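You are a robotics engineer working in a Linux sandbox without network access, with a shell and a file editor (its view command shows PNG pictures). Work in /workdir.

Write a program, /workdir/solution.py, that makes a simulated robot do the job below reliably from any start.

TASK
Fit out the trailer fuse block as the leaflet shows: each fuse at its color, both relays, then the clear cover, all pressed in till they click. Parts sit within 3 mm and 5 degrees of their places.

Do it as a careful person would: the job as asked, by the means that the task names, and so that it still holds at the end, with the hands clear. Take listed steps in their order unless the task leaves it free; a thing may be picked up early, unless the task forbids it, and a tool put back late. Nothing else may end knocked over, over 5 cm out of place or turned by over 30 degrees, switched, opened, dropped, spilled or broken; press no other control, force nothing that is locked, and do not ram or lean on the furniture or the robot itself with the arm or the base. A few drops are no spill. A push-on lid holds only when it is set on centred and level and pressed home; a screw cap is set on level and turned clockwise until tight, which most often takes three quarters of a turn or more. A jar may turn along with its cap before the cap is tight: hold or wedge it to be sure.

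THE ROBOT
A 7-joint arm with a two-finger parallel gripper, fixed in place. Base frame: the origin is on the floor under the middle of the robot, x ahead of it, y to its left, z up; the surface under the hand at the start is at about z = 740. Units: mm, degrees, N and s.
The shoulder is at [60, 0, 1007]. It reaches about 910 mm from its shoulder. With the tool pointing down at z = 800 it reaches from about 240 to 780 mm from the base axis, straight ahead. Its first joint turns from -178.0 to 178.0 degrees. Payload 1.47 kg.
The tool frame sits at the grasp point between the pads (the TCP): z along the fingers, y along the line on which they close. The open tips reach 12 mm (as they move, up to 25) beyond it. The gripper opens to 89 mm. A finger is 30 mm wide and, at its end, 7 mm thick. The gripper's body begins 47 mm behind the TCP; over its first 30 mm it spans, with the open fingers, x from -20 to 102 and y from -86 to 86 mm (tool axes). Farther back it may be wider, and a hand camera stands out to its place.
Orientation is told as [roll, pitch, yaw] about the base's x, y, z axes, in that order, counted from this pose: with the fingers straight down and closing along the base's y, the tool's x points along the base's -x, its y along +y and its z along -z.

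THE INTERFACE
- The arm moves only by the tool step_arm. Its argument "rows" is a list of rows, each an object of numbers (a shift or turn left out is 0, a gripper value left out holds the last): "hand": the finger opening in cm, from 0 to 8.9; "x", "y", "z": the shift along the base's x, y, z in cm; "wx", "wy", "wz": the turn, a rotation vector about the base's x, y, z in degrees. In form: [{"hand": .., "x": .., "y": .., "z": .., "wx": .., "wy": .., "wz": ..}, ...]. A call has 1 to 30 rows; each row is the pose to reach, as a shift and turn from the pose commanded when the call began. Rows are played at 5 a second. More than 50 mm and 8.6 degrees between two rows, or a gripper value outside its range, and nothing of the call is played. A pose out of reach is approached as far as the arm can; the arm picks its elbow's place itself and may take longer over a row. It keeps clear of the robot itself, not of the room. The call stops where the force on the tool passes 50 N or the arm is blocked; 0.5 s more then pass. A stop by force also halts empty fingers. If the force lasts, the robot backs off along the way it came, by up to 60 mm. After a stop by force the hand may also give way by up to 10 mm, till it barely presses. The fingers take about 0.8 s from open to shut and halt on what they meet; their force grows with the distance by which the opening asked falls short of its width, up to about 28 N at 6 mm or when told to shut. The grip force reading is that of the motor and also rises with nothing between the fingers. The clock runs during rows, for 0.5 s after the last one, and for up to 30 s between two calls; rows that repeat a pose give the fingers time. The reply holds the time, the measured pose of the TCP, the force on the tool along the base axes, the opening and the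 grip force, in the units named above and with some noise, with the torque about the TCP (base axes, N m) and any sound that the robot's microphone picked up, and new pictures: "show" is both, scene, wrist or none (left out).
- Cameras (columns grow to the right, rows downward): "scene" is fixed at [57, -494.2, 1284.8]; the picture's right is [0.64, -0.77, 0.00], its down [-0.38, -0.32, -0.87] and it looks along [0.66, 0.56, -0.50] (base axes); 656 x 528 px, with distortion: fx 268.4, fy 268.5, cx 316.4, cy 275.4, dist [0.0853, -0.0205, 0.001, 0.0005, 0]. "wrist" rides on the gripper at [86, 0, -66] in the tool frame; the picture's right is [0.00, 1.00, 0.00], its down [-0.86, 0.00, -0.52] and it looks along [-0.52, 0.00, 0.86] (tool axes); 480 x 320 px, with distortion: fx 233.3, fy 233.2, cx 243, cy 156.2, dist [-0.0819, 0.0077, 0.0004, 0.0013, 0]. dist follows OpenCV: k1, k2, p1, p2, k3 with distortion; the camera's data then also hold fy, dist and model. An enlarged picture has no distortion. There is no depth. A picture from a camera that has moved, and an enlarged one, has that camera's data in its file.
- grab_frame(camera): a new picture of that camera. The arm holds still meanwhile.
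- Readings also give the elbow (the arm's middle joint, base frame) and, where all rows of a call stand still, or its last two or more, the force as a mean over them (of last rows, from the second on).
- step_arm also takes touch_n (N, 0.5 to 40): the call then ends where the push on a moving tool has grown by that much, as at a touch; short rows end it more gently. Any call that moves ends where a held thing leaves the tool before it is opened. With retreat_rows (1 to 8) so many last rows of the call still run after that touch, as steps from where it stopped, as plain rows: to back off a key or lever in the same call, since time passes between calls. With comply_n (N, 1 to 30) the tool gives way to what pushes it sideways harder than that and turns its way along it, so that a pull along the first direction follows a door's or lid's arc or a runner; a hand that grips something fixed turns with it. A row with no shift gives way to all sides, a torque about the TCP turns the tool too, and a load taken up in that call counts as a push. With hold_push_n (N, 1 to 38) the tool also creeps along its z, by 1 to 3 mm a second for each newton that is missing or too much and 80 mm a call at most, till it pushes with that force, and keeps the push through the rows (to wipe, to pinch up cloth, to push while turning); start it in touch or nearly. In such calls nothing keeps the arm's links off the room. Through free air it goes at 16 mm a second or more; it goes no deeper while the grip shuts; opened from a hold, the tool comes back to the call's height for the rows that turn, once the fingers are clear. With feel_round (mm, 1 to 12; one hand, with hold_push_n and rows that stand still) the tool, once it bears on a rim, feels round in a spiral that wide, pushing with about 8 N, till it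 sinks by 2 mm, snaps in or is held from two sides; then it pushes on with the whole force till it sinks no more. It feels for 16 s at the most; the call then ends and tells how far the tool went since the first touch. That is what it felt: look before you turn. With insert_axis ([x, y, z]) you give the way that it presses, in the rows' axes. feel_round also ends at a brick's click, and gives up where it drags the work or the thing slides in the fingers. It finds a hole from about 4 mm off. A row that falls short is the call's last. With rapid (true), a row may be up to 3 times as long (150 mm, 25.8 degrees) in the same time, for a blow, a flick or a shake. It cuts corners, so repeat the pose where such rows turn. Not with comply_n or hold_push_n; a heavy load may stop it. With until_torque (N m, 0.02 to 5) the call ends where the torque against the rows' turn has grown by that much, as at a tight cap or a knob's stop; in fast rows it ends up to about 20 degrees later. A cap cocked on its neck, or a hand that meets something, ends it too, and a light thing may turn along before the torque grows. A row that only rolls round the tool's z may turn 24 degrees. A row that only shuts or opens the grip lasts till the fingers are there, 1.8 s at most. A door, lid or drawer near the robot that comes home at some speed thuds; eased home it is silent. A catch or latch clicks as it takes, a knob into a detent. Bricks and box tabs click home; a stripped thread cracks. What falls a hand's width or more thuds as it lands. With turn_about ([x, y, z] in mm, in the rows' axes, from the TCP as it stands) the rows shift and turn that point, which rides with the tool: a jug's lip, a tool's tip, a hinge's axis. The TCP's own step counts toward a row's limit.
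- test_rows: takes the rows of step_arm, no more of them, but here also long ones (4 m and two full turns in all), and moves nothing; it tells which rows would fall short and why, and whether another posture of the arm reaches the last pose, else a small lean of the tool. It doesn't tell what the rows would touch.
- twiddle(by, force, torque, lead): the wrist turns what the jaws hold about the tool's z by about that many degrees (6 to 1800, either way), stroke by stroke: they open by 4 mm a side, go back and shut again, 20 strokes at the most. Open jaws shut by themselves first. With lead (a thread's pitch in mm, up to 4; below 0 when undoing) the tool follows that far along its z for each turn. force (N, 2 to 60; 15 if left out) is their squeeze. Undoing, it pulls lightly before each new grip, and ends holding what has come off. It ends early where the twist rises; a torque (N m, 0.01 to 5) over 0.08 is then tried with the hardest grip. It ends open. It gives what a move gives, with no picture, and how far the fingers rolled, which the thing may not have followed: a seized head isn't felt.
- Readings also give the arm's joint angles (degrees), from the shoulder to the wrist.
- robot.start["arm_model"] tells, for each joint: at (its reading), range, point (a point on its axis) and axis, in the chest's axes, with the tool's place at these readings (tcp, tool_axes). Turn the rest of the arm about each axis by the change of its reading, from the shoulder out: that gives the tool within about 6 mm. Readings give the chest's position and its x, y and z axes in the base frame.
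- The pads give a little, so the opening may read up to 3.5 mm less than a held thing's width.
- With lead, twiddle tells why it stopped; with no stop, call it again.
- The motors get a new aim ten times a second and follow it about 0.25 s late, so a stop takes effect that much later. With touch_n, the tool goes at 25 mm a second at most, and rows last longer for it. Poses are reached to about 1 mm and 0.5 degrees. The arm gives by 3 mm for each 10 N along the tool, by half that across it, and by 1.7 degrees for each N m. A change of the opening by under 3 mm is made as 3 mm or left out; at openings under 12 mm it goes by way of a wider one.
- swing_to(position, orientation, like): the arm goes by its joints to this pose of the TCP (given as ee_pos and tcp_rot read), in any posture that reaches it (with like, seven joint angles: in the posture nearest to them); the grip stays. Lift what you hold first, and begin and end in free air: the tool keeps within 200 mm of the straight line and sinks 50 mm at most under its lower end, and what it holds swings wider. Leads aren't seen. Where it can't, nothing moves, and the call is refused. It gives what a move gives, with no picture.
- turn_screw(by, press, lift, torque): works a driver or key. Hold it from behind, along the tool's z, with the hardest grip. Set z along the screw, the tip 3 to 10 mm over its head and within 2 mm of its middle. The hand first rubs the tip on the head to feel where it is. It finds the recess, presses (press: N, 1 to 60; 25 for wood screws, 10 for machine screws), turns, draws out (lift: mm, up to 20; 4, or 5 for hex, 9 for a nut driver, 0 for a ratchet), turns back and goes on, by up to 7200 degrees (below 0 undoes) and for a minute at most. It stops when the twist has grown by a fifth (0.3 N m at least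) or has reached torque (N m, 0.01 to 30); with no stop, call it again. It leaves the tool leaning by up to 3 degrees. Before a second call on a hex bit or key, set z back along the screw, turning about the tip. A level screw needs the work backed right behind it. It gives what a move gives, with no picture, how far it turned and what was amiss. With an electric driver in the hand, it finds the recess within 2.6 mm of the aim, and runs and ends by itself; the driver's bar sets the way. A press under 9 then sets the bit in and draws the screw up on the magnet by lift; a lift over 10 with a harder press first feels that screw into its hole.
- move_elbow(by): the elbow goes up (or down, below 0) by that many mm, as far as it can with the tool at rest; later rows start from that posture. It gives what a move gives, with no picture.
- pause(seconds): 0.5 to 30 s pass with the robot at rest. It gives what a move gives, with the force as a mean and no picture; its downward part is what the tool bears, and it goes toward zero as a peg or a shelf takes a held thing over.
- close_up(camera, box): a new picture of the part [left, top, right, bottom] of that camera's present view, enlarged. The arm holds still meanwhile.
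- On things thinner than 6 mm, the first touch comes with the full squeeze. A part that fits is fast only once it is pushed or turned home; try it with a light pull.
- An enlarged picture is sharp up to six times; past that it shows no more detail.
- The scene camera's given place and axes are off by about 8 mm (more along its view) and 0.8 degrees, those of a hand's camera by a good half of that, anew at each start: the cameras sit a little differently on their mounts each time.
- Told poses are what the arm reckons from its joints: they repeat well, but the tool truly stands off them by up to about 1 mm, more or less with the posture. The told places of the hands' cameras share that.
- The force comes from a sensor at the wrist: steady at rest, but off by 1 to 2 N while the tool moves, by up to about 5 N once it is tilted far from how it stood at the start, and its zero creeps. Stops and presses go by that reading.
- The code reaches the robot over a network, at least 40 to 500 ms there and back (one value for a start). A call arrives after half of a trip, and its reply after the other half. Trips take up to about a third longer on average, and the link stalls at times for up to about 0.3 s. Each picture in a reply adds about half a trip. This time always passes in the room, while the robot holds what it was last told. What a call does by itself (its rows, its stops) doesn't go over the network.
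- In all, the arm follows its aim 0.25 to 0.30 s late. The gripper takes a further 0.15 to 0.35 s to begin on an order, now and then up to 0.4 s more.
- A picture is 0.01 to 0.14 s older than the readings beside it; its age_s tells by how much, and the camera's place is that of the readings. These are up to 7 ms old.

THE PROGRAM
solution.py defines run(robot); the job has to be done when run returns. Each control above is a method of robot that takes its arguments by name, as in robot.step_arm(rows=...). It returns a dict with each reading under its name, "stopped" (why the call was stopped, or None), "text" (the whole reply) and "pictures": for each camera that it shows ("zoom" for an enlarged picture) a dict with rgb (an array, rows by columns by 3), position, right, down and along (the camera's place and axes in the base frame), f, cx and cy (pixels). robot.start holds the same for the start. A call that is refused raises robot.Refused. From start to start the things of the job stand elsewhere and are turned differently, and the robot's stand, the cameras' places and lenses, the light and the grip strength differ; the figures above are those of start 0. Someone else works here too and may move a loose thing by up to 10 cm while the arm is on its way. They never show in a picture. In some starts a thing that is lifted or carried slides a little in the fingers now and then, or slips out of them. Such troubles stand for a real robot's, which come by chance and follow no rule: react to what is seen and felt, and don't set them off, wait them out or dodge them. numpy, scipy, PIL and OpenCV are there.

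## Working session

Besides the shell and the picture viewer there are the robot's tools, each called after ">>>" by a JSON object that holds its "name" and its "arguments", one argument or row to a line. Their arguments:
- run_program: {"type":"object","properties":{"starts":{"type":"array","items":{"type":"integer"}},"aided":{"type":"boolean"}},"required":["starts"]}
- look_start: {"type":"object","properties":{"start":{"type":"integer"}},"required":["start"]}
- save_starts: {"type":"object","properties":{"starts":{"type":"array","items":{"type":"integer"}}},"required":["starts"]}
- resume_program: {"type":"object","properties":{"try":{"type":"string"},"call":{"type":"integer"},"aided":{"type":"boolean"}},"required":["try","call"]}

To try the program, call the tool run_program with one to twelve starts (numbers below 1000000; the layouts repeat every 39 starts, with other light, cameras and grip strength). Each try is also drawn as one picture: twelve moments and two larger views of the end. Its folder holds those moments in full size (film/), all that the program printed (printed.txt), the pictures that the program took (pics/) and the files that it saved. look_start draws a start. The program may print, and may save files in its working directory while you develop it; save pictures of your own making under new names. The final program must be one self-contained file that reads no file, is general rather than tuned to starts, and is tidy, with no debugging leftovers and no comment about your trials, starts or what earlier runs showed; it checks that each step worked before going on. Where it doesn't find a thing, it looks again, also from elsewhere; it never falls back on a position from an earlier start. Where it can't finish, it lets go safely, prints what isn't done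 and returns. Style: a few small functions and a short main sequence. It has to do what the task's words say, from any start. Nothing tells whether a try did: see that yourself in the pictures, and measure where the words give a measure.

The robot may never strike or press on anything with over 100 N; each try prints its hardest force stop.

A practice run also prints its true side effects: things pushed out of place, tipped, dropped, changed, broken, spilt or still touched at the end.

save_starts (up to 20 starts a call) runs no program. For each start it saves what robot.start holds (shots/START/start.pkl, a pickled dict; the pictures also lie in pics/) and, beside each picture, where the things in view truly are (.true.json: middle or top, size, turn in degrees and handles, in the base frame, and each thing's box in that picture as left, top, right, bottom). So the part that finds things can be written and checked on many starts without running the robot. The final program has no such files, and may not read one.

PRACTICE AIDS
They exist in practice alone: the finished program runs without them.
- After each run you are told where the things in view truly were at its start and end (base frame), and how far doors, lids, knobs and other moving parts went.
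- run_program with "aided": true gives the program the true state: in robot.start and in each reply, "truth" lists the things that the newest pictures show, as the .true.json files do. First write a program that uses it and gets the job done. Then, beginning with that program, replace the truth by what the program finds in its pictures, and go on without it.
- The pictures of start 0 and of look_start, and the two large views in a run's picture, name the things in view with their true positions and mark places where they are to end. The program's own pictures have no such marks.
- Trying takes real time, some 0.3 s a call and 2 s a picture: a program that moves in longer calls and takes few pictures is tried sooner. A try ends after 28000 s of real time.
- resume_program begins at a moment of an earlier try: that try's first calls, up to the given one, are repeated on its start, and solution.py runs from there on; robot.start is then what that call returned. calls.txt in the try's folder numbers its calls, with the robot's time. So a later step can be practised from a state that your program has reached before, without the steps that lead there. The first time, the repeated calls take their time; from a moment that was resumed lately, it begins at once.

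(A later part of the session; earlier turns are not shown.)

```bash
cd /workdir && ls && wc -l src/* && cat dev/build.sh
```

```text
__pycache__
dev
pics
runs
shots
solution.py
src
start0
tools_list.py
  446 src/a_core.py
   44 src/b_block.py
  219 src/c_vision.py
   82 src/d_find.py
  153 src/e_plan.py
  485 src/f_job.py
 1429 total
#!/bin/bash
cd /workdir; cat src/[a-y]_*.py "$@" > solution.py; python -m py_compile solution.py && wc -l solution.py
```

```bash
cd /workdir && cat src/a_core.py src/b_block.py
```

```text
"""Fits out the trailer fuse block: five fuses, two relays, then the clear cover.

Lengths are in mm, angles in degrees, and poses are 4 x 4 matrices in the base frame.
"""
from contextlib import suppress
from dataclasses import dataclass
from itertools import islice, product

import cv2
import numpy as np
from scipy.optimize import least_squares
from scipy.spatial.transform import Rotation

TABLE = 740.0
X, Y, Z = np.eye(3)
FINGERS_DOWN = np.diag([-1.0, 1.0, -1.0])
NO_LOAD = np.zeros((0, 4))
RANDOM = np.random.default_rng(0)


class Setback(Exception):
    """A step did not work out; the caller looks again and tries anew."""


class NoWay(Setback):
    """The arm found no way to a posture; another posture may do."""


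class Wedged(Setback):
    """A fuse sits so tight that its holder lifts with it."""


# ---------------------------------------------------------------- geometry

def shift(vector):
    """Pose (or poses) of a pure shift."""
    vector = np.asarray(vector, float)
    result = np.tile(np.eye(4), vector.shape[:-1] + (1, 1))
    result[..., :3, 3] = vector
    return result


def pose_of(axes, origin=(0, 0, 0)):
    """Pose (or poses) whose axes are the columns of `axes`."""
    result = shift(np.broadcast_to(origin, np.shape(axes)[:-1]))
    result[..., :3, :3] = axes
    return result


def turn(vector):
    """Pose (or poses) of a pure turn by a rotation vector."""
    return pose_of(Rotation.from_rotvec(vector, degrees=True).as_matrix())


def flat_pose(x, y, z, yaw):
    return shift([x, y, z]) @ turn(yaw * Z)


def carry(pose, points):
    """Points given in the frame of `pose` (or of many poses), in the outer frame."""
    points = np.asarray(points, float)
    if points.ndim == 1:
        return pose[..., :3, :3] @ points + pose[..., :3, 3]
    return points @ np.swapaxes(pose[..., :3, :3], -1, -2) + pose[..., None, :3, 3]


def inverse(pose):
    return np.linalg.inv(pose)


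def turn_between(start, end):
    """Rotation vector that takes the axes of `start` to those of `end`."""
    change = end[..., :3, :3] @ np.swapaxes(start[..., :3, :3], -1, -2)
    return Rotation.from_matrix(change).as_rotvec(degrees=True)


def norm(vectors):
    return np.linalg.norm(vectors, axis=-1)


def unit(vectors):
    return vectors / np.maximum(norm(vectors), 1e-9)[..., None]


def grid(*axes):
    return np.array(list(product(*axes)), float)


@dataclass
class Box:
    pose: np.ndarray
    size: tuple

    def corners(self):
        return carry(self.pose, grid(*[(-0.5, 0.5)] * 3) * self.size)

    def distance(self, points):
        beyond = np.abs((points - self.pose[:3, 3]) @ self.pose[:3, :3]) - np.divide(self.size, 2)
        return norm(np.maximum(beyond, 0)) + np.minimum(beyond.max(-1), 0)


# ---------------------------------------------------------------- the robot's body

ELBOW_STOP = -55
BODY = np.array([[0, 0, -66, 22], [0, 0, -150, 42], [0, 0, -190, 45], [-42, 0, -115, 20],
                 [88, 0, -76, 22], [62, 0, -110, 22]])


def tip_length(opening):
    """How far the finger tips reach beyond the TCP."""
    return np.interp(opening, [0, 9, 29, 42, 59, 75, 89], [24.3, 25.3, 25.2, 24.2, 21.5, 17.3, 12])


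def finger_balls(opening):
    """Points (x, y, z, radius) on both fingers, in the tool frame."""
    half, tip = opening / 2, tip_length(opening)
    across = np.linspace(-15, 15, 7)
    one = np.vstack([grid(across, half + np.array([0, 7]), tip - np.array([0, 8, 16]), [0]),
                     grid(across[::3], half + np.array([0, 12]), tip - np.array([18, 30, 42]), [0])])
    return np.vstack([one, one * [1, -1, 1, 1]])


def hand_balls(opening):
    """Balls (x, y, z, radius) that cover the gripper behind its fingers, and the camera."""
    half, tip = opening / 2, tip_length(opening)
    one = np.array([[0, half + 8, tip - 50, 16], [0, half + 23, tip - 66, 19], [0, 42, -72, 22],
                    [0, 22, -112, 39]])
    return np.vstack([one, one * [1, -1, 1, 1], BODY])


class Kinematics:
    """The arm's chain, for many postures at once."""

    def __init__(self, start):
        model = start["arm_model"]
        chest = shift(start["chest position"])
        self.zero = np.array(model["at"])
        self.low, self.high = np.array(model["range"]).T
        self.points = carry(chest, model["point"])
        self.axes = unit(np.array(model["axis"]))
        axes = Rotation.from_matrix(np.transpose(model["tool_axes"])).as_matrix()
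        self.tool = chest @ pose_of(axes, model["tcp"])
        self.shoulder = self.points[0]

    def forward(self, joints):
        """Tool poses, and each joint's place and axis."""
        link, points, axes = np.tile(np.eye(4), (len(joints), 1, 1)), [], []
        for point, axis, angle in zip(self.points, self.axes, (joints - self.zero).T):
            points.append(carry(link, point))
            axes.append(link[:, :3, :3] @ axis)
            step = turn(angle[:, None] * axis)
            step[:, :3, 3] = point - step[:, :3, :3] @ point
            link = link @ step
        return link @ self.tool, np.stack(points, 1), np.stack(axes, 1)

    def converge(self, goals, joints, steps=25):
        """Postures near `joints` that reach `goals`, and whether each does so within its limits."""
        for _ in range(steps):
            tool, points, axes = self.forward(joints)
            error = np.hstack([goals[:, :3, 3] - tool[:, :3, 3], 200 * np.radians(turn_between(tool, goals))])
            rates = np.concatenate([np.cross(axes, tool[:, None, :3, 3] - points), 200 * axes], 2)
            damped = np.swapaxes(rates, 1, 2) @ rates + 60 * np.eye(6)
            change = np.degrees(rates @ np.linalg.solve(damped, error[..., None]))[..., 0]
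            change[:, :6] *= np.minimum(1, 25 / (np.abs(change[:, :6]).max(1, keepdims=True) + 1e-9))
            joints = (joints + change + 180) % 360 - 180
        inside = ((joints > self.low + 8) & (joints < self.high - 8)).all(1)
        return joints, inside & (norm(error) < 1) & (joints[:, 3] > 34)

    def postures(self, goals):
        """Several postures for each goal, with how awkward each is (infinite if it is no solution)."""
        wrists = (0, 70), (75, 50), (-75, 50), (0, -40)
        seeds = np.array([[-0.5 * q3, 25, q3, 110, *wrist, 0] for q3 in (0, 35, -35) for wrist in wrists])
        reach = carry(goals, -240 * Z) - self.shoulder
        joints = np.tile(seeds, (len(goals), 1))
        joints[:, 0] += np.repeat(np.degrees(np.arctan2(reach[:, 1], reach[:, 0])), len(seeds))
        goals = np.repeat(goals, len(seeds), 0)
        tool = self.forward(joints)[0]
        across = np.einsum("ni,nij->nj", goals[:, :3, 0], tool[:, :3, :2])
        joints[:, 6] = np.degrees(np.arctan2(across[:, 1], across[:, 0]))
        joints, solved = self.converge(goals, joints)
        beyond = np.abs(joints - [0, 25, 0, 100, 0, 40, 0]) - [90, 50, 0, 50, 60, 75, 140]
        cost = np.maximum(beyond, 0) @ [1, 4, 0.5, 2, 0.5, 2, 1.5]
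        return joints.reshape(-1, len(seeds), 7), np.where(solved, cost, np.inf).reshape(-1, len(seeds))


class Room:
    """What the robot has to keep clear of: the table top, named boxes, and a map of low clutter."""

    MAP, MAP_SIZE = shift([500, 0, TABLE + 20]), (1400, 2200)
    WOOD, PARTS = 21, 48

    def __init__(self):
        self.boxes = {"robot": Box(shift([-100, 0, 900]), (500, 260, 500)),
                      "mast": Box(shift([-350, 0, 1200]), (440, 300, 1200))}
        self.heights = np.full(self.MAP_SIZE, self.WOOD, np.uint8)
        self.gaps = {self.WOOD: np.zeros(self.MAP_SIZE)}

    def cells(self, points):
        cells = points[..., :2] - self.MAP[:2, 3] + np.divide(self.MAP_SIZE, 2)
        return np.clip(cells, 0, np.subtract(self.MAP_SIZE, 1)).astype(np.int32)

    def note(self, heights, boxes=()):
        """Takes a newer map of the clutter's heights, with 255 where it shows nothing; `boxes` stand for themselves."""
        self.heights = np.where(heights == 255, self.heights, heights)
        for box in boxes:
            cv2.fillConvexPoly(self.heights, cv2.convexHull(self.cells(box.corners())[:, ::-1].copy()), 0)
        self.gaps = {level: cv2.distanceTransform((self.heights < level).astype(np.uint8), cv2.DIST_L2, 5)
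                     for level in (self.WOOD, self.PARTS)}

    def clearance(self, centres, radii, ignore=()):
        """Smallest gap between a set of balls (or each of many sets) and the room."""
        above = centres[..., 2] - TABLE
        gap = np.full_like(above, 500) if "table" in ignore else above
        rows, columns = np.moveaxis(self.cells(centres), -1, 0)
        for level, gaps in self.gaps.items():
            gap = np.minimum(gap, np.hypot(gaps[rows, columns], np.maximum(above - level, 0)))
        for name, box in self.boxes.items():
            if name not in ignore:
                gap = np.minimum(gap, box.distance(centres))
        return (gap - radii).min(-1)


class Arm:
    """Moves the robot and keeps its latest readings."""

    def __init__(self, robot, room):
        self.robot, self.room, self.chain = robot, room, Kinematics(robot.start)
        self.reply = robot.start
        self.aim = self.pose
        self.load, self.refused, self.clicked = NO_LOAD, [], False

    @property
    def pose(self):
        axes = Rotation.from_euler("xyz", self.reply["tcp_rot"], degrees=True).as_matrix()
        return pose_of(axes @ FINGERS_DOWN, self.reply["ee_pos"])

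    @property
    def joints(self):
        return np.array(self.reply["joint angles"], float)

    @property
    def opening(self):
        return self.reply["grip_width"]

    def link_clearance(self, points):
        """Gap round the elbow, forearm and wrist, given the joints' places."""
        forearm = points[:, 3, None] + np.linspace(0, 1, 5)[:, None] * (points[:, 5] - points[:, 3])[:, None]
        gap = self.room.clearance(np.concatenate([forearm, points[:, 6:]], 1), 55, ignore=("robot",))
        return np.minimum(gap, points[:, 3, 0] - ELBOW_STOP)

    def clearance(self, joints):
        """Gap between the room and the arm, with its hand and load, for each posture."""
        tool, points, _ = self.chain.forward(joints)
        tips = grid([0], np.array([-1, 1]) * (self.opening / 2 + 3), [tip_length(self.opening) - 10], [18])
        balls = np.vstack([tips, hand_balls(self.opening), self.load])
        gap = np.minimum(self.room.clearance(carry(tool, balls[:, :3]), balls[:, 3]), self.link_clearance(points))
        for posture in self.refused:
            if np.abs(self.joints - posture).max() > 8:
                gap[np.abs(joints - posture).max(1) < 8] = -np.inf
        return gap

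    def approaches(self, goals, rise):
        """For each goal: a posture at `rise` from it that leads straight to it, and how awkward that is."""
        joints, costs = self.chain.postures(goals)
        ends = joints.reshape(-1, 7)
        starts, solved = self.chain.converge(np.repeat(shift(rise) @ goals, joints.shape[1], 0), ends, steps=8)
        solved &= (np.abs(starts - ends).max(1) < 30) & (self.link_clearance(self.chain.forward(ends)[1]) > 8)
        solved &= self.clearance(starts) > -np.inf
        costs = np.where(solved.reshape(costs.shape), costs + 0.05 * norm(joints - self.joints), np.inf)
        return starts.reshape(joints.shape)[np.arange(len(goals)), costs.argmin(1)], costs.min(1)

    def route(self, goal):
        """Postures along a short, free way to the posture `goal`; None if none is found."""
        ends, along = np.array([self.joints, goal]), np.linspace(0, 1, 25)[:, None]
        first, last = np.maximum(self.clearance(ends), -100) - 3
        margin = np.minimum(30, np.minimum(first + 150 * along, last + 150 * (1 - along)))[:, 0]
        straight = ends[0] + along * (ends[1] - ends[0])
        bows = np.hstack([np.sin(np.pi * along), 0.4 * np.sin(2 * np.pi * along)])
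        bend, shortest, way = np.zeros((2, 7)), np.inf, None
        for spread in (0, 8, 16, 12, 8, 6, 25, 16, 12, 8, 5):
            bends = bend + RANDOM.normal(0, spread, (100 if spread else 1, 2, 7))
            ways = straight + bows @ bends
            tool = self.chain.forward(ways.reshape(-1, 7))[0][:, :3, 3].reshape(len(ways), -1, 3)
            faults = (margin - self.clearance(ways.reshape(-1, 7)).reshape(len(ways), -1)).clip(0, 300).sum(1)
            faults += np.maximum(self.chain.low - 2 - ways, ways - self.chain.high - 2).clip(0).sum((1, 2))
            lengths = norm(np.diff(tool, axis=1)).sum(1) + norm(np.diff(ways, axis=1)).sum(1)
            bend = bends[np.argsort(lengths + 5 * faults)[:4]].mean(0)
            lengths[faults > 0] = np.inf
            if lengths.min() < shortest:
                shortest, way = lengths.min(), ways[lengths.argmin()]
            if way is not None and spread in (0, 6, 5):
                legs = int(max(np.abs(ends[1] - ends[0]) / [30, 30, 40, 30, 50, 50, 120])) + (4 if spread else 1)
                return way[np.linspace(0, 24, legs + 1).round().astype(int)[1:]]
        return None

    def swing(self, pose, posture):
        """Goes by the joints to a pose near by; tells whether the robot accepted that."""
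        angles = Rotation.from_matrix(pose[:3, :3] @ FINGERS_DOWN).as_euler("xyz", degrees=True)
        try:
            self.reply = self.robot.swing_to(position=pose[:3, 3].tolist(), orientation=angles.tolist(),
                                             like=posture.tolist())
        except self.robot.Refused:
            self.refused.append(posture)
            return False
        self.aim = self.pose if self.reply["stopped"] else pose
        if self.reply["stopped"]:
            raise Setback(self.reply["stopped"])
        return True

    def travel(self, goal, joints):
        """Goes through free air to the pose `goal`, in the posture `joints`."""
        for _ in range(3):
            way = self.route(joints)
            if way is not None and all(map(self.swing, [*self.chain.forward(way)[0][:-1], goal], way)):
                return
        raise NoWay("no free way found")

    def play(self, steps, **options):
        """Plays rows of shift and turn, and listens for a click."""
        rows = [dict(zip(("x", "y", "z", "wx", "wy", "wz"), row.tolist())) for row in steps / np.repeat([10, 1], 3)]
        self.reply = self.robot.step_arm(rows=rows, **options)
        self.clicked |= "heard: snap" in self.reply["text"]

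    def move(self, goal, step=40.0, **options):
        """Goes straight to the pose `goal`; tells whether the move was stopped."""
        offset, spin = goal[:3, 3] - self.aim[:3, 3], turn_between(self.aim, goal)
        count = int(np.clip(np.ceil(max(norm(offset) / step, norm(spin) / 7)), 1, 29))
        self.play(np.minimum(np.arange(1, count + 2) / count, 1)[:, None] * np.r_[offset, spin], **options)
        if "row's line" in self.reply["text"]:
            share = np.clip((self.pose - self.aim)[:3, 3] @ offset / (offset @ offset + 1e-9), 0, 1)
            self.aim = pose_of((turn(share * spin) @ self.aim)[:3, :3], self.aim[:3, 3] + share * offset)
        elif self.reply["stopped"] or "out of reach" in self.reply["text"]:
            self.aim = self.pose
        else:
            self.aim = goal
        return bool(self.reply["stopped"])

    def move_by(self, vector, **options):
        return self.move(shift(vector) @ self.aim, **options)

    def push(self, force):
        """Pushes straight down for two seconds, giving way sideways."""
        self.play(np.zeros((10, 6)), hold_push_n=force, comply_n=1.5, insert_axis=[0, 0, -1])
        self.aim = self.pose

    def rock(self, pivot, spin, **options):
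        """Turns the tool about the point `pivot`, taking six seconds over it."""
        self.play(np.linspace(0, np.r_[0 * Z, spin], 30), turn_about=(pivot - self.pose[:3, 3]).tolist(), **options)
        self.aim = self.pose

    def grip(self, opening):
        self.reply = self.robot.step_arm(rows=[{"hand": float(opening) / 10}] * 4)


# ---------------------------------------------------------------- the hand camera

class View:
    """An undistorted picture and the place it was taken from."""

    def __init__(self, picture, camera):
        self.rgb, self.camera = picture["rgb"], camera
        self.told = Camera.told_pose(picture)
        self.focal, self.centre = picture["f"], np.array([picture["cx"], picture["cy"]])

    @property
    def pose(self):
        return self.told @ self.camera.correction

    def project(self, points):
        pose = self.pose
        local = (points - pose[:3, 3]) @ pose[:3, :3]
        return self.centre + self.focal * local[..., :2] / np.maximum(local[..., 2:], 1)

    def laid_flat(self, image, frame, size, scale=1.0, border=255, blend=cv2.INTER_NEAREST):
        """An image of this view laid onto the x-y plane of `frame`: rows run along x, columns along y."""
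        lens = np.array([[self.focal, 0, self.centre[0]], [0, self.focal, self.centre[1]], [0, 0, 1]])
        local = inverse(self.pose) @ frame @ shift([(scale - size[0]) / 2, (scale - size[1]) / 2, 0])
        mapping = lens @ (local[:3, [1, 0, 3]] * [scale, scale, 1])
        cells = round(size[1] / scale), round(size[0] / scale)
        return cv2.warpPerspective(image, mapping, cells, flags=blend | cv2.WARP_INVERSE_MAP, borderValue=border)

    def on_level(self, pixels, height):
        """Where the rays through `pixels` meet the level at `height`."""
        pose, pixels = self.pose, np.asarray(pixels, float)
        rays = np.concatenate([(pixels - self.centre) / self.focal, np.ones_like(pixels[..., :1])], -1) @ pose[:3, :3].T
        return pose[:3, 3] + rays * (height - pose[2, 3]) / rays[..., 2:]


class Camera:
    """Aims the hand camera and takes its pictures."""

    def __init__(self, arm):
        self.arm, self.lens = arm, arm.robot.start["pictures"]["wrist"]
        self.mount = inverse(arm.pose) @ self.told_pose(self.lens)
        self.correction, self.table_tint = np.eye(4), np.zeros(2)

    @staticmethod
    def told_pose(picture):
        axes = np.transpose([picture["right"], picture["down"], picture["along"]])
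        return pose_of(Rotation.from_matrix(axes).as_matrix(), picture["position"])

    def shoot(self, target, span):
        """A picture, from where the camera is, that shows `span` mm around `target`."""
        local = carry(inverse(self.arm.pose @ self.mount @ self.correction), target)
        size = np.array(self.lens["rgb"].shape[1::-1])
        half = size / 2 * np.clip(self.lens["f"] * span / local[2] / size[1], 0.1, 0.6)
        middle = np.clip([self.lens["cx"], self.lens["cy"]] + self.lens["f"] * local[:2] / local[2], half, size - half)
        box = np.r_[middle - half, middle + half].round().astype(int).tolist()
        return View(self.arm.robot.close_up(camera="wrist", box=box)["pictures"]["zoom"], self)

    def aim_at(self, target, offset, top=None):
        """Brings the camera to about `offset` from `target`, which then shows above the fingers.

        `top` is the level direction that is to point to the top of the picture.
        """
        outward = unit((target - self.arm.chain.shoulder) * [1, 1, 0])
        goals, costs = [], []
        for back, up, spin in product((-50, 0, 40, 90, 150, 230), (0, 50), (0, 30, -30, 70, -70)):
            eye = target + offset - back * outward + up * Z
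            sight = unit(target - eye)
            right = unit(np.cross(sight, carry(turn(spin * Z), outward if top is None else top)))
            camera = pose_of(np.transpose([right, np.cross(sight, right), sight]), eye) @ turn(-15 * X)
            goals.append(camera @ inverse(self.mount))
            costs.append(abs(back) + up + abs(spin) * (0.5 if top is None else 3))
        joints, awkward = self.arm.chain.postures(np.array(goals))
        costs = awkward + np.array(costs)[:, None] + 0.1 * norm(joints - self.arm.joints)
        costs[self.arm.clearance(joints.reshape(-1, 7)).reshape(costs.shape) < 30] = np.inf
        for index in np.argsort(costs, None)[:5]:
            goal, posture = np.unravel_index(index, costs.shape)
            with suppress(NoWay):
                if np.isfinite(costs[goal, posture]):
                    self.arm.travel(goals[goal], joints[goal, posture])
                    return self.arm.move(self.arm.aim)
        raise NoWay("no place to look from")

    def look(self, target, offset, span, top=None):
        self.aim_at(target, offset, top)
        return self.shoot(target, span)

    def look_round(self, places, span):
        """A picture from each (target, offset, top) that the arm finds a way to."""
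        views = []
        for target, offset, top in places:
            with suppress(NoWay):
                views.append(self.look(target, offset, span, top))
        return views


# ---------------------------------------------------------------- finding the block
# The block's frame lies on the table under the middle of its row of sockets:
# x points away from the label, y along the row toward the first fuse.

FUSE_ROWS = 91.8 - 24.0 * np.arange(5)
RELAY_ROWS = (-42.1, -85.0)
LABEL = np.array([[-40.8, row - 0.2, 24.9] for row in FUSE_ROWS])
BAR_TOP = 47.0


def block_boxes(block):
    spans = {"board": ((-61, 76), 137, 11), "wires": ((25, 68), 127, 24), "base": ((-52, 33), 117, 25),
             "bar": ((-26, 26), 111, BAR_TOP)}
    return {name: Box(block @ shift([(near + far) / 2, 0, top / 2]), (far - near, 2 * half, top))
            for name, ((near, far), half, top) in spans.items()}


def block_pattern(scale):
    """A plain drawing of the block from above."""
    image = np.full((170, 300, 3), (180, 170, 155), np.uint8)
    patches = [((-62, 74), (-137, 137), (170, 130, 90)), ((-53, 32), (-117, 117), (55, 55, 60)),
               ((55, 66), (-125, 85), (50, 50, 50)), ((-52, -32), (-117, 117), (220, 220, 220))]
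    patches += [((-50, -34), (row - 10, row + 10), (140, 120, 90)) for row in FUSE_ROWS]
    patches += [((-14, 14), (row - 4, row + 4), (95, 80, 50)) for row in FUSE_ROWS]
    patches += [((-14, 14), (row - 12, row + 12), (110, 90, 55)) for row in RELAY_ROWS]
    for (x0, x1), (y0, y1), colour in patches:
        image[round(85 + x0):round(85 + x1), round(150 + y0):round(150 + y1)] = colour
    return cv2.resize(image, None, fx=1 / scale, fy=1 / scale, interpolation=cv2.INTER_AREA)


def match_block(view, around, size, yaws, scale):
    """The pose near `around` at which the picture is most like the block, and how much so."""
    pattern, found = block_pattern(scale), []
    border = np.median(view.rgb, (0, 1)).tolist()
    for yaw in yaws:
        frame = around @ turn(yaw * Z)
        image = view.laid_flat(view.rgb, frame @ shift(28 * Z), (size, size), scale, border, cv2.INTER_LINEAR)
        likeness = cv2.matchTemplate(image, pattern, cv2.TM_CCOEFF_NORMED)
        place = np.unravel_index(likeness.argmax(), likeness.shape)
        offset = (place + np.divide(pattern.shape[:2], 2)) * scale - size / 2
        found.append((likeness.max(), frame @ shift([*offset, 0])))
    return max(found, key=lambda match: match[0])
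```

```bash
cd /workdir && cat src/c_vision.py src/d_find.py
```

```text
# ---------------------------------------------------------------- colours
# A tint is (red against blue, green against both) on a log scale, counted from the table's.

TINTS = {"table": [(0, 0)], "wood": [(0.42, 0.04), (0.72, 0.13)], "paper": [(-0.11, -0.025)],
         "relay": [(-0.21, -0.04)], "cover": [(-0.15, 0.017)], "purple": [(-0.3, -0.35)],
         "green": [(-0.3, 0.4)], "blue": [(-0.75, -0.1)], "red": [(0.6, -0.38), (1.1, -0.6)],
         "yellow": [(0.62, 0.22), (1.1, 0.42)], "orange": [(0.68, -0.07), (1.1, 0.03), (1.6, 0.17)]}
FUSE_COLOURS = ("green", "blue", "yellow", "red", "orange")


def blurred(image, sigma):
    return cv2.GaussianBlur(image, (0, 0), sigma)


def log_colours(view):
    return np.log(view.rgb.astype(np.float32) + 8)


def tints_of(view):
    """Each pixel's tint. Overexposed red and green are restored from the blue, which shows how bright the light is."""
    red, green, blue = np.moveaxis(blurred(log_colours(view), 1.2), -1, 0)
    warmth, greenness = view.camera.table_tint
    around = cv2.medianBlur(view.rgb[..., 2].copy(), min(len(disc(view, 70)), 201))
    light = np.maximum(blue, np.log(around + 8.0))
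    red = np.where(red > np.log(256), np.maximum(red, light + warmth + 0.33 * (light - blue)), red)
    green = np.where(green > np.log(256), np.maximum(green, light + warmth / 2 + greenness + 0.15 * (light - blue)), green)
    return np.stack([red - blue - warmth, green - (red + blue) / 2 - greenness], -1)


def likeness(view, name):
    """How much each pixel has the tint `name` rather than another one, from 0 to 1."""
    warmth, greenness = np.moveaxis(tints_of(view), -1, 0)
    rivals = ("table", "wood") if name == "paper" else set(TINTS) - {name, "paper"}
    own, other = (np.min([np.hypot(warmth - a, 3.5 * (greenness - b)) for key in keys for a, b in TINTS[key]], 0)
                  for keys in ([name], rivals))
    like = np.clip(0.5 + (other - own) / 0.12, 0, 1)
    if name in ("relay", "paper"):
        grey = blurred(view.rgb.mean(-1), 1.2)
        like *= np.clip((grey / np.median(grey) - 0.52) / 0.15, 0, 1)
    return like.astype(np.float32)


def silhouette(view, boxes):
    """The pixels that these boxes take up."""
    mask = np.zeros(view.rgb.shape[:2], np.uint8)
    for box in boxes:
        corners = np.clip(view.project(box.corners()), -20000, 20000).round().astype(np.int32)
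        cv2.fillConvexPoly(mask, cv2.convexHull(corners), 1)
    return mask > 0


def disc(view, width):
    """A round brush that is `width` mm wide on the table."""
    side = int(width * view.focal / (view.pose[2, 3] - TABLE)) | 1
    return cv2.getStructuringElement(cv2.MORPH_ELLIPSE, (side, side))


def tidied(view, mask, gap, thinnest):
    """The mask with gaps of up to `gap` mm filled, and without what is thinner than `thinnest` mm."""
    closed = cv2.morphologyEx(mask.astype(np.uint8), cv2.MORPH_CLOSE, disc(view, gap))
    return cv2.morphologyEx(closed, cv2.MORPH_OPEN, disc(view, thinnest))


def blobs(view, name, height, widths, areas, hidden=()):
    """Middles of the patches of a tint whose area lies within `areas`, laid onto the level at `height`.

    The pieces of a fuse that its print cuts in two count as one patch.
    """
    mask = tidied(view, (likeness(view, name) > 0.5) & ~silhouette(view, hidden), *widths)
    count, patches = cv2.connectedComponents(cv2.dilate(mask, disc(view, 1.4 * widths[0] * (name in FUSE_COLOURS))))
    middles = []
    for patch in range(1, count):
        outline = view.on_level(cv2.convexHull(cv2.findNonZero(mask * (patches == patch)))[:, 0], height)
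        moments = cv2.moments(outline[:, :2].astype(np.float32))
        if areas[0] < moments["m00"] < areas[1]:
            middles.append(np.array([moments["m10"] / moments["m00"], moments["m01"] / moments["m00"], height]))
    return middles


def clutter(view, hidden, cleared):
    """A map of the heights of what is not bare table; `hidden` boxes block the sight, `cleared` ones count as gone."""
    ignored = silhouette(view, [*hidden, *cleared])
    things = (likeness(view, "table") < 0.25) & ~ignored
    heights = Room.WOOD * tidied(view, things, 1.5, 3)
    heights[tidied(view, things & (likeness(view, "wood") < 0.3), 3, 6) > 0] = Room.PARTS
    heights[silhouette(view, hidden)] = 255
    heights[silhouette(view, cleared)] = 0
    return view.laid_flat(heights, Room.MAP, Room.MAP_SIZE)


def calibrate(camera, views, block):
    """Refines the block's pose and the camera's mounting by the label's coloured squares.

    Returns the pose and the colours in the order of the sockets.
    """
    sightings = []
    for view, colour in product(views, FUSE_COLOURS):
        for middle in blobs(view, colour, TABLE + LABEL[0, 2], (0.4, 0.8), (270, 430)):
            place = carry(inverse(block), middle)
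            if abs(place[0] - LABEL[0, 0]) < 14 and LABEL[-1, 1] - 20 < place[1] < LABEL[0, 1] + 20:
                sightings.append((view, colour, view.project(middle), place[1]))
    rows = {colour: [row for _, seen, _, row in sightings if seen == colour] for colour in FUSE_COLOURS}
    if min(map(len, rows.values())) < 2:
        raise Setback("the label is not in clear view")
    colours = sorted(rows, key=lambda colour: -np.median(rows[colour]))

    def misfit(values):
        camera.correction = shift(values[:3]) @ turn(values[3:6])
        squares = carry(block @ flat_pose(*values[6:8], 0, values[8]), LABEL)
        errors = [(view.on_level(pixel, squares[0, 2]) - squares[colours.index(colour)])[:2]
                  for view, colour, pixel, _ in sightings]
        return np.r_[np.ravel(errors), values[:3] / 12, values[3:6] / 1.2]

    values = least_squares(misfit, np.zeros(9), loss="soft_l1", f_scale=0.4).x
    if np.median(np.abs(misfit(values))) > 0.7:
        raise Setback("the label does not fit the block")
    return block @ flat_pose(*values[6:8], 0, values[8]), colours


# ---------------------------------------------------------------- fitting shapes to pictures

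class Shape:
    """A box, with blades below it, as points along its edges. Its frame is at the box's middle."""

    def __init__(self, size, blades=(), blade_width=0.0, blade_length=0.0, clear=False):
        self.size, self.blade_length, self.clear = np.array(size, float), blade_length, clear
        half, edges = self.size / 2, []
        for axis, first, second in product(range(3), (-1, 1), (-1, 1)):
            along, one, other = np.roll(np.eye(3), -axis, 0) * [[1], [first], [second]]
            count = int(np.ceil(9 * half[axis] / half.max()))
            for share in (np.arange(count) + 0.5) / count * 1.8 - 0.9:
                edges.append([(share * along + one + other) * half, along, one, other])
        for (x, y), side in product(blades, (-0.5, 0.5)):
            for share in (0.2, 0.45, 0.7):
                edges.append([[x + side * blade_width, y, -half[2] - share * blade_length], Z, 0 * Z, 0 * Z])
            edges.append([[x + side * 2, y, -half[2] - blade_length], X, 0 * Z, 0 * Z])
        self.points, self.along, *self.faces = np.array(edges, float).transpose(1, 0, 2)
        self.is_blade = norm(self.faces[0]) == 0
        tips = [[x + side * blade_width, y, -half[2] - blade_length] for x, y in blades for side in (-0.5, 0.5)]
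        self.corners = np.vstack([Box(np.eye(4), size).corners(), *tips])

    def hull(self, pose, margin=0.0):
        """A box round the whole thing."""
        return Box(pose @ shift(-self.blade_length / 2 * Z), self.size + self.blade_length * Z + 2 * margin)

    def seen_from(self, eyes):
        """How well each edge point shows from each eye, and whether it lies on the outline."""
        sight = unit(eyes[:, None] - self.points)
        one, other = ((sight * face).sum(-1) for face in self.faces)
        outline = one * other < 0
        weight = np.where(outline, 1, np.clip(np.minimum(one, other) / 0.3, 0.5 * self.clear, 0.6))
        rays, starts = sight[:, self.is_blade] + 1e-9, self.points[self.is_blade]
        near, far = (-self.size / 2 - starts) / rays, (self.size / 2 - starts) / rays
        weight[:, self.is_blade] = np.maximum(np.minimum(near, far).max(-1), 0) > np.maximum(near, far).min(-1)
        return weight * np.sqrt(1 - np.minimum((sight * self.along).sum(-1) ** 2, 1)), outline


FUSE = Shape((29.2, 8.9, 21.6), grid((-8, 8), [0]), 8.0, 12.7)
RELAY = Shape((30.0, 24.0, 27.0), grid((-8.5, 8.5), (-6.8, 6.8)), 6.3, 11.0)
COVER = Shape((59.0, 227.0, 51.0), clear=True)
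SHEET = Shape((1.0, 420.0, 297.0))
ON_TABLE, UPRIGHT, FREELY = (1, 1, 0, 0, 0, 1), (1, 1, 1, 0, 0, 1), (1,) * 6


def edge_field(view, like, sigma):
    """Per pixel: the edge's strength as a doubled-angle vector, and the slope of the likeness."""
    image = blurred(np.dstack([log_colours(view), like]), sigma)
    down, right = (2.5 * sigma * slope for slope in np.gradient(image, axis=(0, 1)))
    doubled = np.stack([(right ** 2 - down ** 2)[..., :3].sum(-1), 2 * (right * down)[..., :3].sum(-1)], -1)
    step = np.sqrt(norm(doubled))[..., None] + 1e-6
    return np.dstack([doubled / (step * (step + 0.2)), right[..., 3], down[..., 3]]).astype(np.float32)


def agreement(shape, poses, view, field):
    """For each pose: the support that the picture gives its edges, and how much of them is in view."""
    relative = inverse(view.pose) @ poses
    weight, outline = shape.seen_from(-np.einsum("nij,ni->nj", relative[:, :3, :3], relative[:, :3, 3]))
    points, along = carry(relative, shape.points), shape.along @ np.swapaxes(relative[:, :3, :3], 1, 2)
    spots = points[..., :2] / np.maximum(points[..., 2:], 1)
    normal = unit(along[..., :2] - spots * along[..., 2:])[..., ::-1] * (1, -1)
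    inward = np.sign((normal * (relative[:, None, :2, 3] / relative[:, None, 2:3, 3] - spots)).sum(-1))
    pixels = (view.centre + view.focal * spots).astype(np.float32)
    weight *= (np.abs(pixels / view.rgb.shape[1::-1] - 0.5) < 0.495).all(-1)
    values = cv2.remap(field, pixels, None, cv2.INTER_LINEAR)
    nx, ny = np.moveaxis(normal, -1, 0)
    edge = np.maximum(values[..., 0] * (nx * nx - ny * ny) + values[..., 1] * 2 * nx * ny, 0)
    colour = outline * inward * (values[..., 2] * nx + values[..., 3] * ny)
    return (weight * (edge + 0.5 * colour)).sum(1), weight.sum(1)


def fit(shape, tint, views, poses, freedom, scales, axes=np.eye(3)):
    """Moves each of `poses` till the shape's edges lie on the pictures' edges, from coarse to fine.

    `freedom` tells which shifts and turns along `axes` are allowed. Returns the best pose and its quality.
    """
    poses, likes = np.reshape(poses, (-1, 4, 4)), [likeness(view, tint) for view in views]
    steps = np.array(freedom) * np.repeat([1, 130 / shape.size.max()], 3)

    def moved(start, change):
        result = turn(change[:, 3:] @ axes.T) @ start
        result[:, :3, 3] = start[:, :3, 3] + change[:, :3] @ axes.T
        return result

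    def scores(candidates):
        support, shown = np.sum([agreement(shape, candidates, *pair) for pair in zip(views, fields)], 0)
        return support - 0.3 * shown, support / (shown + 5)

    for scale in scales:
        sigmas = [max(1, scale * view.focal / norm((view.pose - poses[0])[:3, 3])) for view in views]
        fields = [edge_field(*parts) for parts in zip(views, likes, sigmas)]
        for spread in scale * np.geomspace(1.3, 0.4, 8):
            change = RANDOM.normal(0, spread, (len(poses), 32, 6)) * steps
            score = scores(moved(np.repeat(poses, 32, 0), change.reshape(-1, 6)))[0].reshape(-1, 32)
            best = np.argsort(-score, 1)[:, :5, None]
            poses = moved(poses, np.take_along_axis(change, best, 1).mean(1))
        poses = poses[np.argsort(-scores(poses)[0])[:max(3, len(poses) // 3)]]
    return poses[0], scores(poses[:1])[1][0]


# ---------------------------------------------------------------- finding the loose things

LYING, ON_EDGE, ON_HEAD = turn(90 * X), turn(90 * Y), turn(180 * X)
STANCES = (LYING, 360), (ON_EDGE, 360), (np.eye(4), 180), (ON_HEAD, 180)


def resting(shape, pose):
    """The pose moved up or down till the shape touches the table."""
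    return shift((TABLE - carry(pose, shape.corners)[:, 2].min()) * Z) @ pose


def lies_on_table(shape, pose, tolerance):
    return abs((resting(shape, pose) - pose)[2, 3]) < tolerance


def meeting_point(views, points):
    """The place nearest to the rays from each view through its point."""
    eyes = np.array([view.pose[:3, 3] for view in views])
    rays = unit(np.array(points) - eyes)
    across = np.eye(3) - rays[:, :, None] * rays[:, None, :]
    return np.linalg.solve(across.sum(0), np.einsum("nij,nj->i", across, eyes))


def fit_level(shape, tint, views, pose):
    """Fits once more; what is nearly level, or nearly on the table, is taken to be exactly so."""
    axis = pose[:3, np.abs(pose[2, :3]).argmax()]
    tilt = np.degrees(np.cross(axis * np.sign(axis[2]), Z))
    levelled, freedom = pose_of((turn(tilt) @ pose)[:3, :3], pose[:3, 3]), FREELY
    if norm(tilt) < 9 and norm(carry(levelled, shape.corners) - carry(pose, shape.corners)).max() < 7:
        pose, freedom = levelled, UPRIGHT
        if lies_on_table(shape, pose, 4.5):
            pose, freedom = resting(shape, pose), ON_TABLE
    return fit(shape, tint, views, pose, freedom, (0.8, 0.4))


def fit_part(shape, tint, views, middle):
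    """The pose of a fuse or relay near `middle`, however it lies, and the fit's quality: zero in a wrong colour."""
    starts = [flat_pose(*middle, yaw) @ stance for stance, arc in STANCES for yaw in range(0, arc, 30)]
    pose = fit(shape, tint, views, starts, FREELY, (3, 1.6, 0.8))[0]
    starts = [pose @ turn(yaw * Z) @ stance for stance, arc in STANCES for yaw in range(0, arc, 90)]
    pose, quality = fit_level(shape, tint, views, fit(shape, tint, views, starts, FREELY, (1, 0.7, 0.4))[0])
    shares = [cv2.mean(likeness(view, tint), np.uint8(silhouette(view, [Box(pose, shape.size)])))[0] for view in views]
    return pose, quality * (max(shares) > (0.35 if shape is FUSE else 0.1))


def seen_through(views, pose):
    """How warm in tint the middle of the cover is, and how bright the darkest that shows through it."""
    pixels = [np.zeros((1, 2))]
    for view in views:
        grey = blurred(view.rgb.mean(-1), 1.2)
        pixels.append(np.dstack([tints_of(view)[..., 0], grey / np.median(grey)])[silhouette(view, [Box(pose, (20, 190, 20))])])
    warmth, brightness = np.vstack(pixels).T
    return np.median(warmth), np.percentile(brightness, 10)


def fit_cover(views, middle):
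    """The pose of the cover near `middle`, whichever way up it is, and the quality of the fit.

    Its top looks bluer than its open side does, and nothing seen through it is black.
    """
    starts = [flat_pose(*middle[:2], TABLE + height, yaw) @ turn(pitch * X) @ shift(along * Y)
              for height, pitch in ((25.5, 0), (60, 0), (60, 20), (60, -20))
              for yaw, along in grid(range(0, 180, 15), (0, 60, -60))]
    rough, fits = fit(COVER, "cover", views, starts, UPRIGHT, (9, 6, 4))[0], []
    for stance in (np.eye(4), ON_EDGE):
        starts = [rough @ stance @ shift(along * Y) @ turn(roll * Y) for along, roll in grid((0, 20, -20), (0, 25, -25))]
        fits.append(fit_level(COVER, "cover", views, fit(COVER, "cover", views, starts, FREELY, (4, 2.5, 1.5, 0.8))[0]))
    pose, quality = max(fits, key=lambda found: found[1])
    warmth, darkest = seen_through(views, pose)
    if warmth > -0.1:
        pose = fits[0][0] @ ON_HEAD
    return pose, quality * (warmth < 0.2 and darkest > 0.4)


def fit_leaflet(views, block):
    """A box that holds the leaflet, which stands behind the block and leans back, and the quality of the fit."""
    starts = [block @ flat_pose(x, y, 132, yaw) @ turn(27 * Y)
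              for x, y, yaw in grid((190, 245, 300), range(-240, 241, 80), (-16, 0, 16))]
    sheet, quality = fit(SHEET, "paper", views, starts, ON_TABLE, (20, 10, 5, 2.5))
    return Box(sheet @ shift(72 * X), (150, 426, 303)), quality
```

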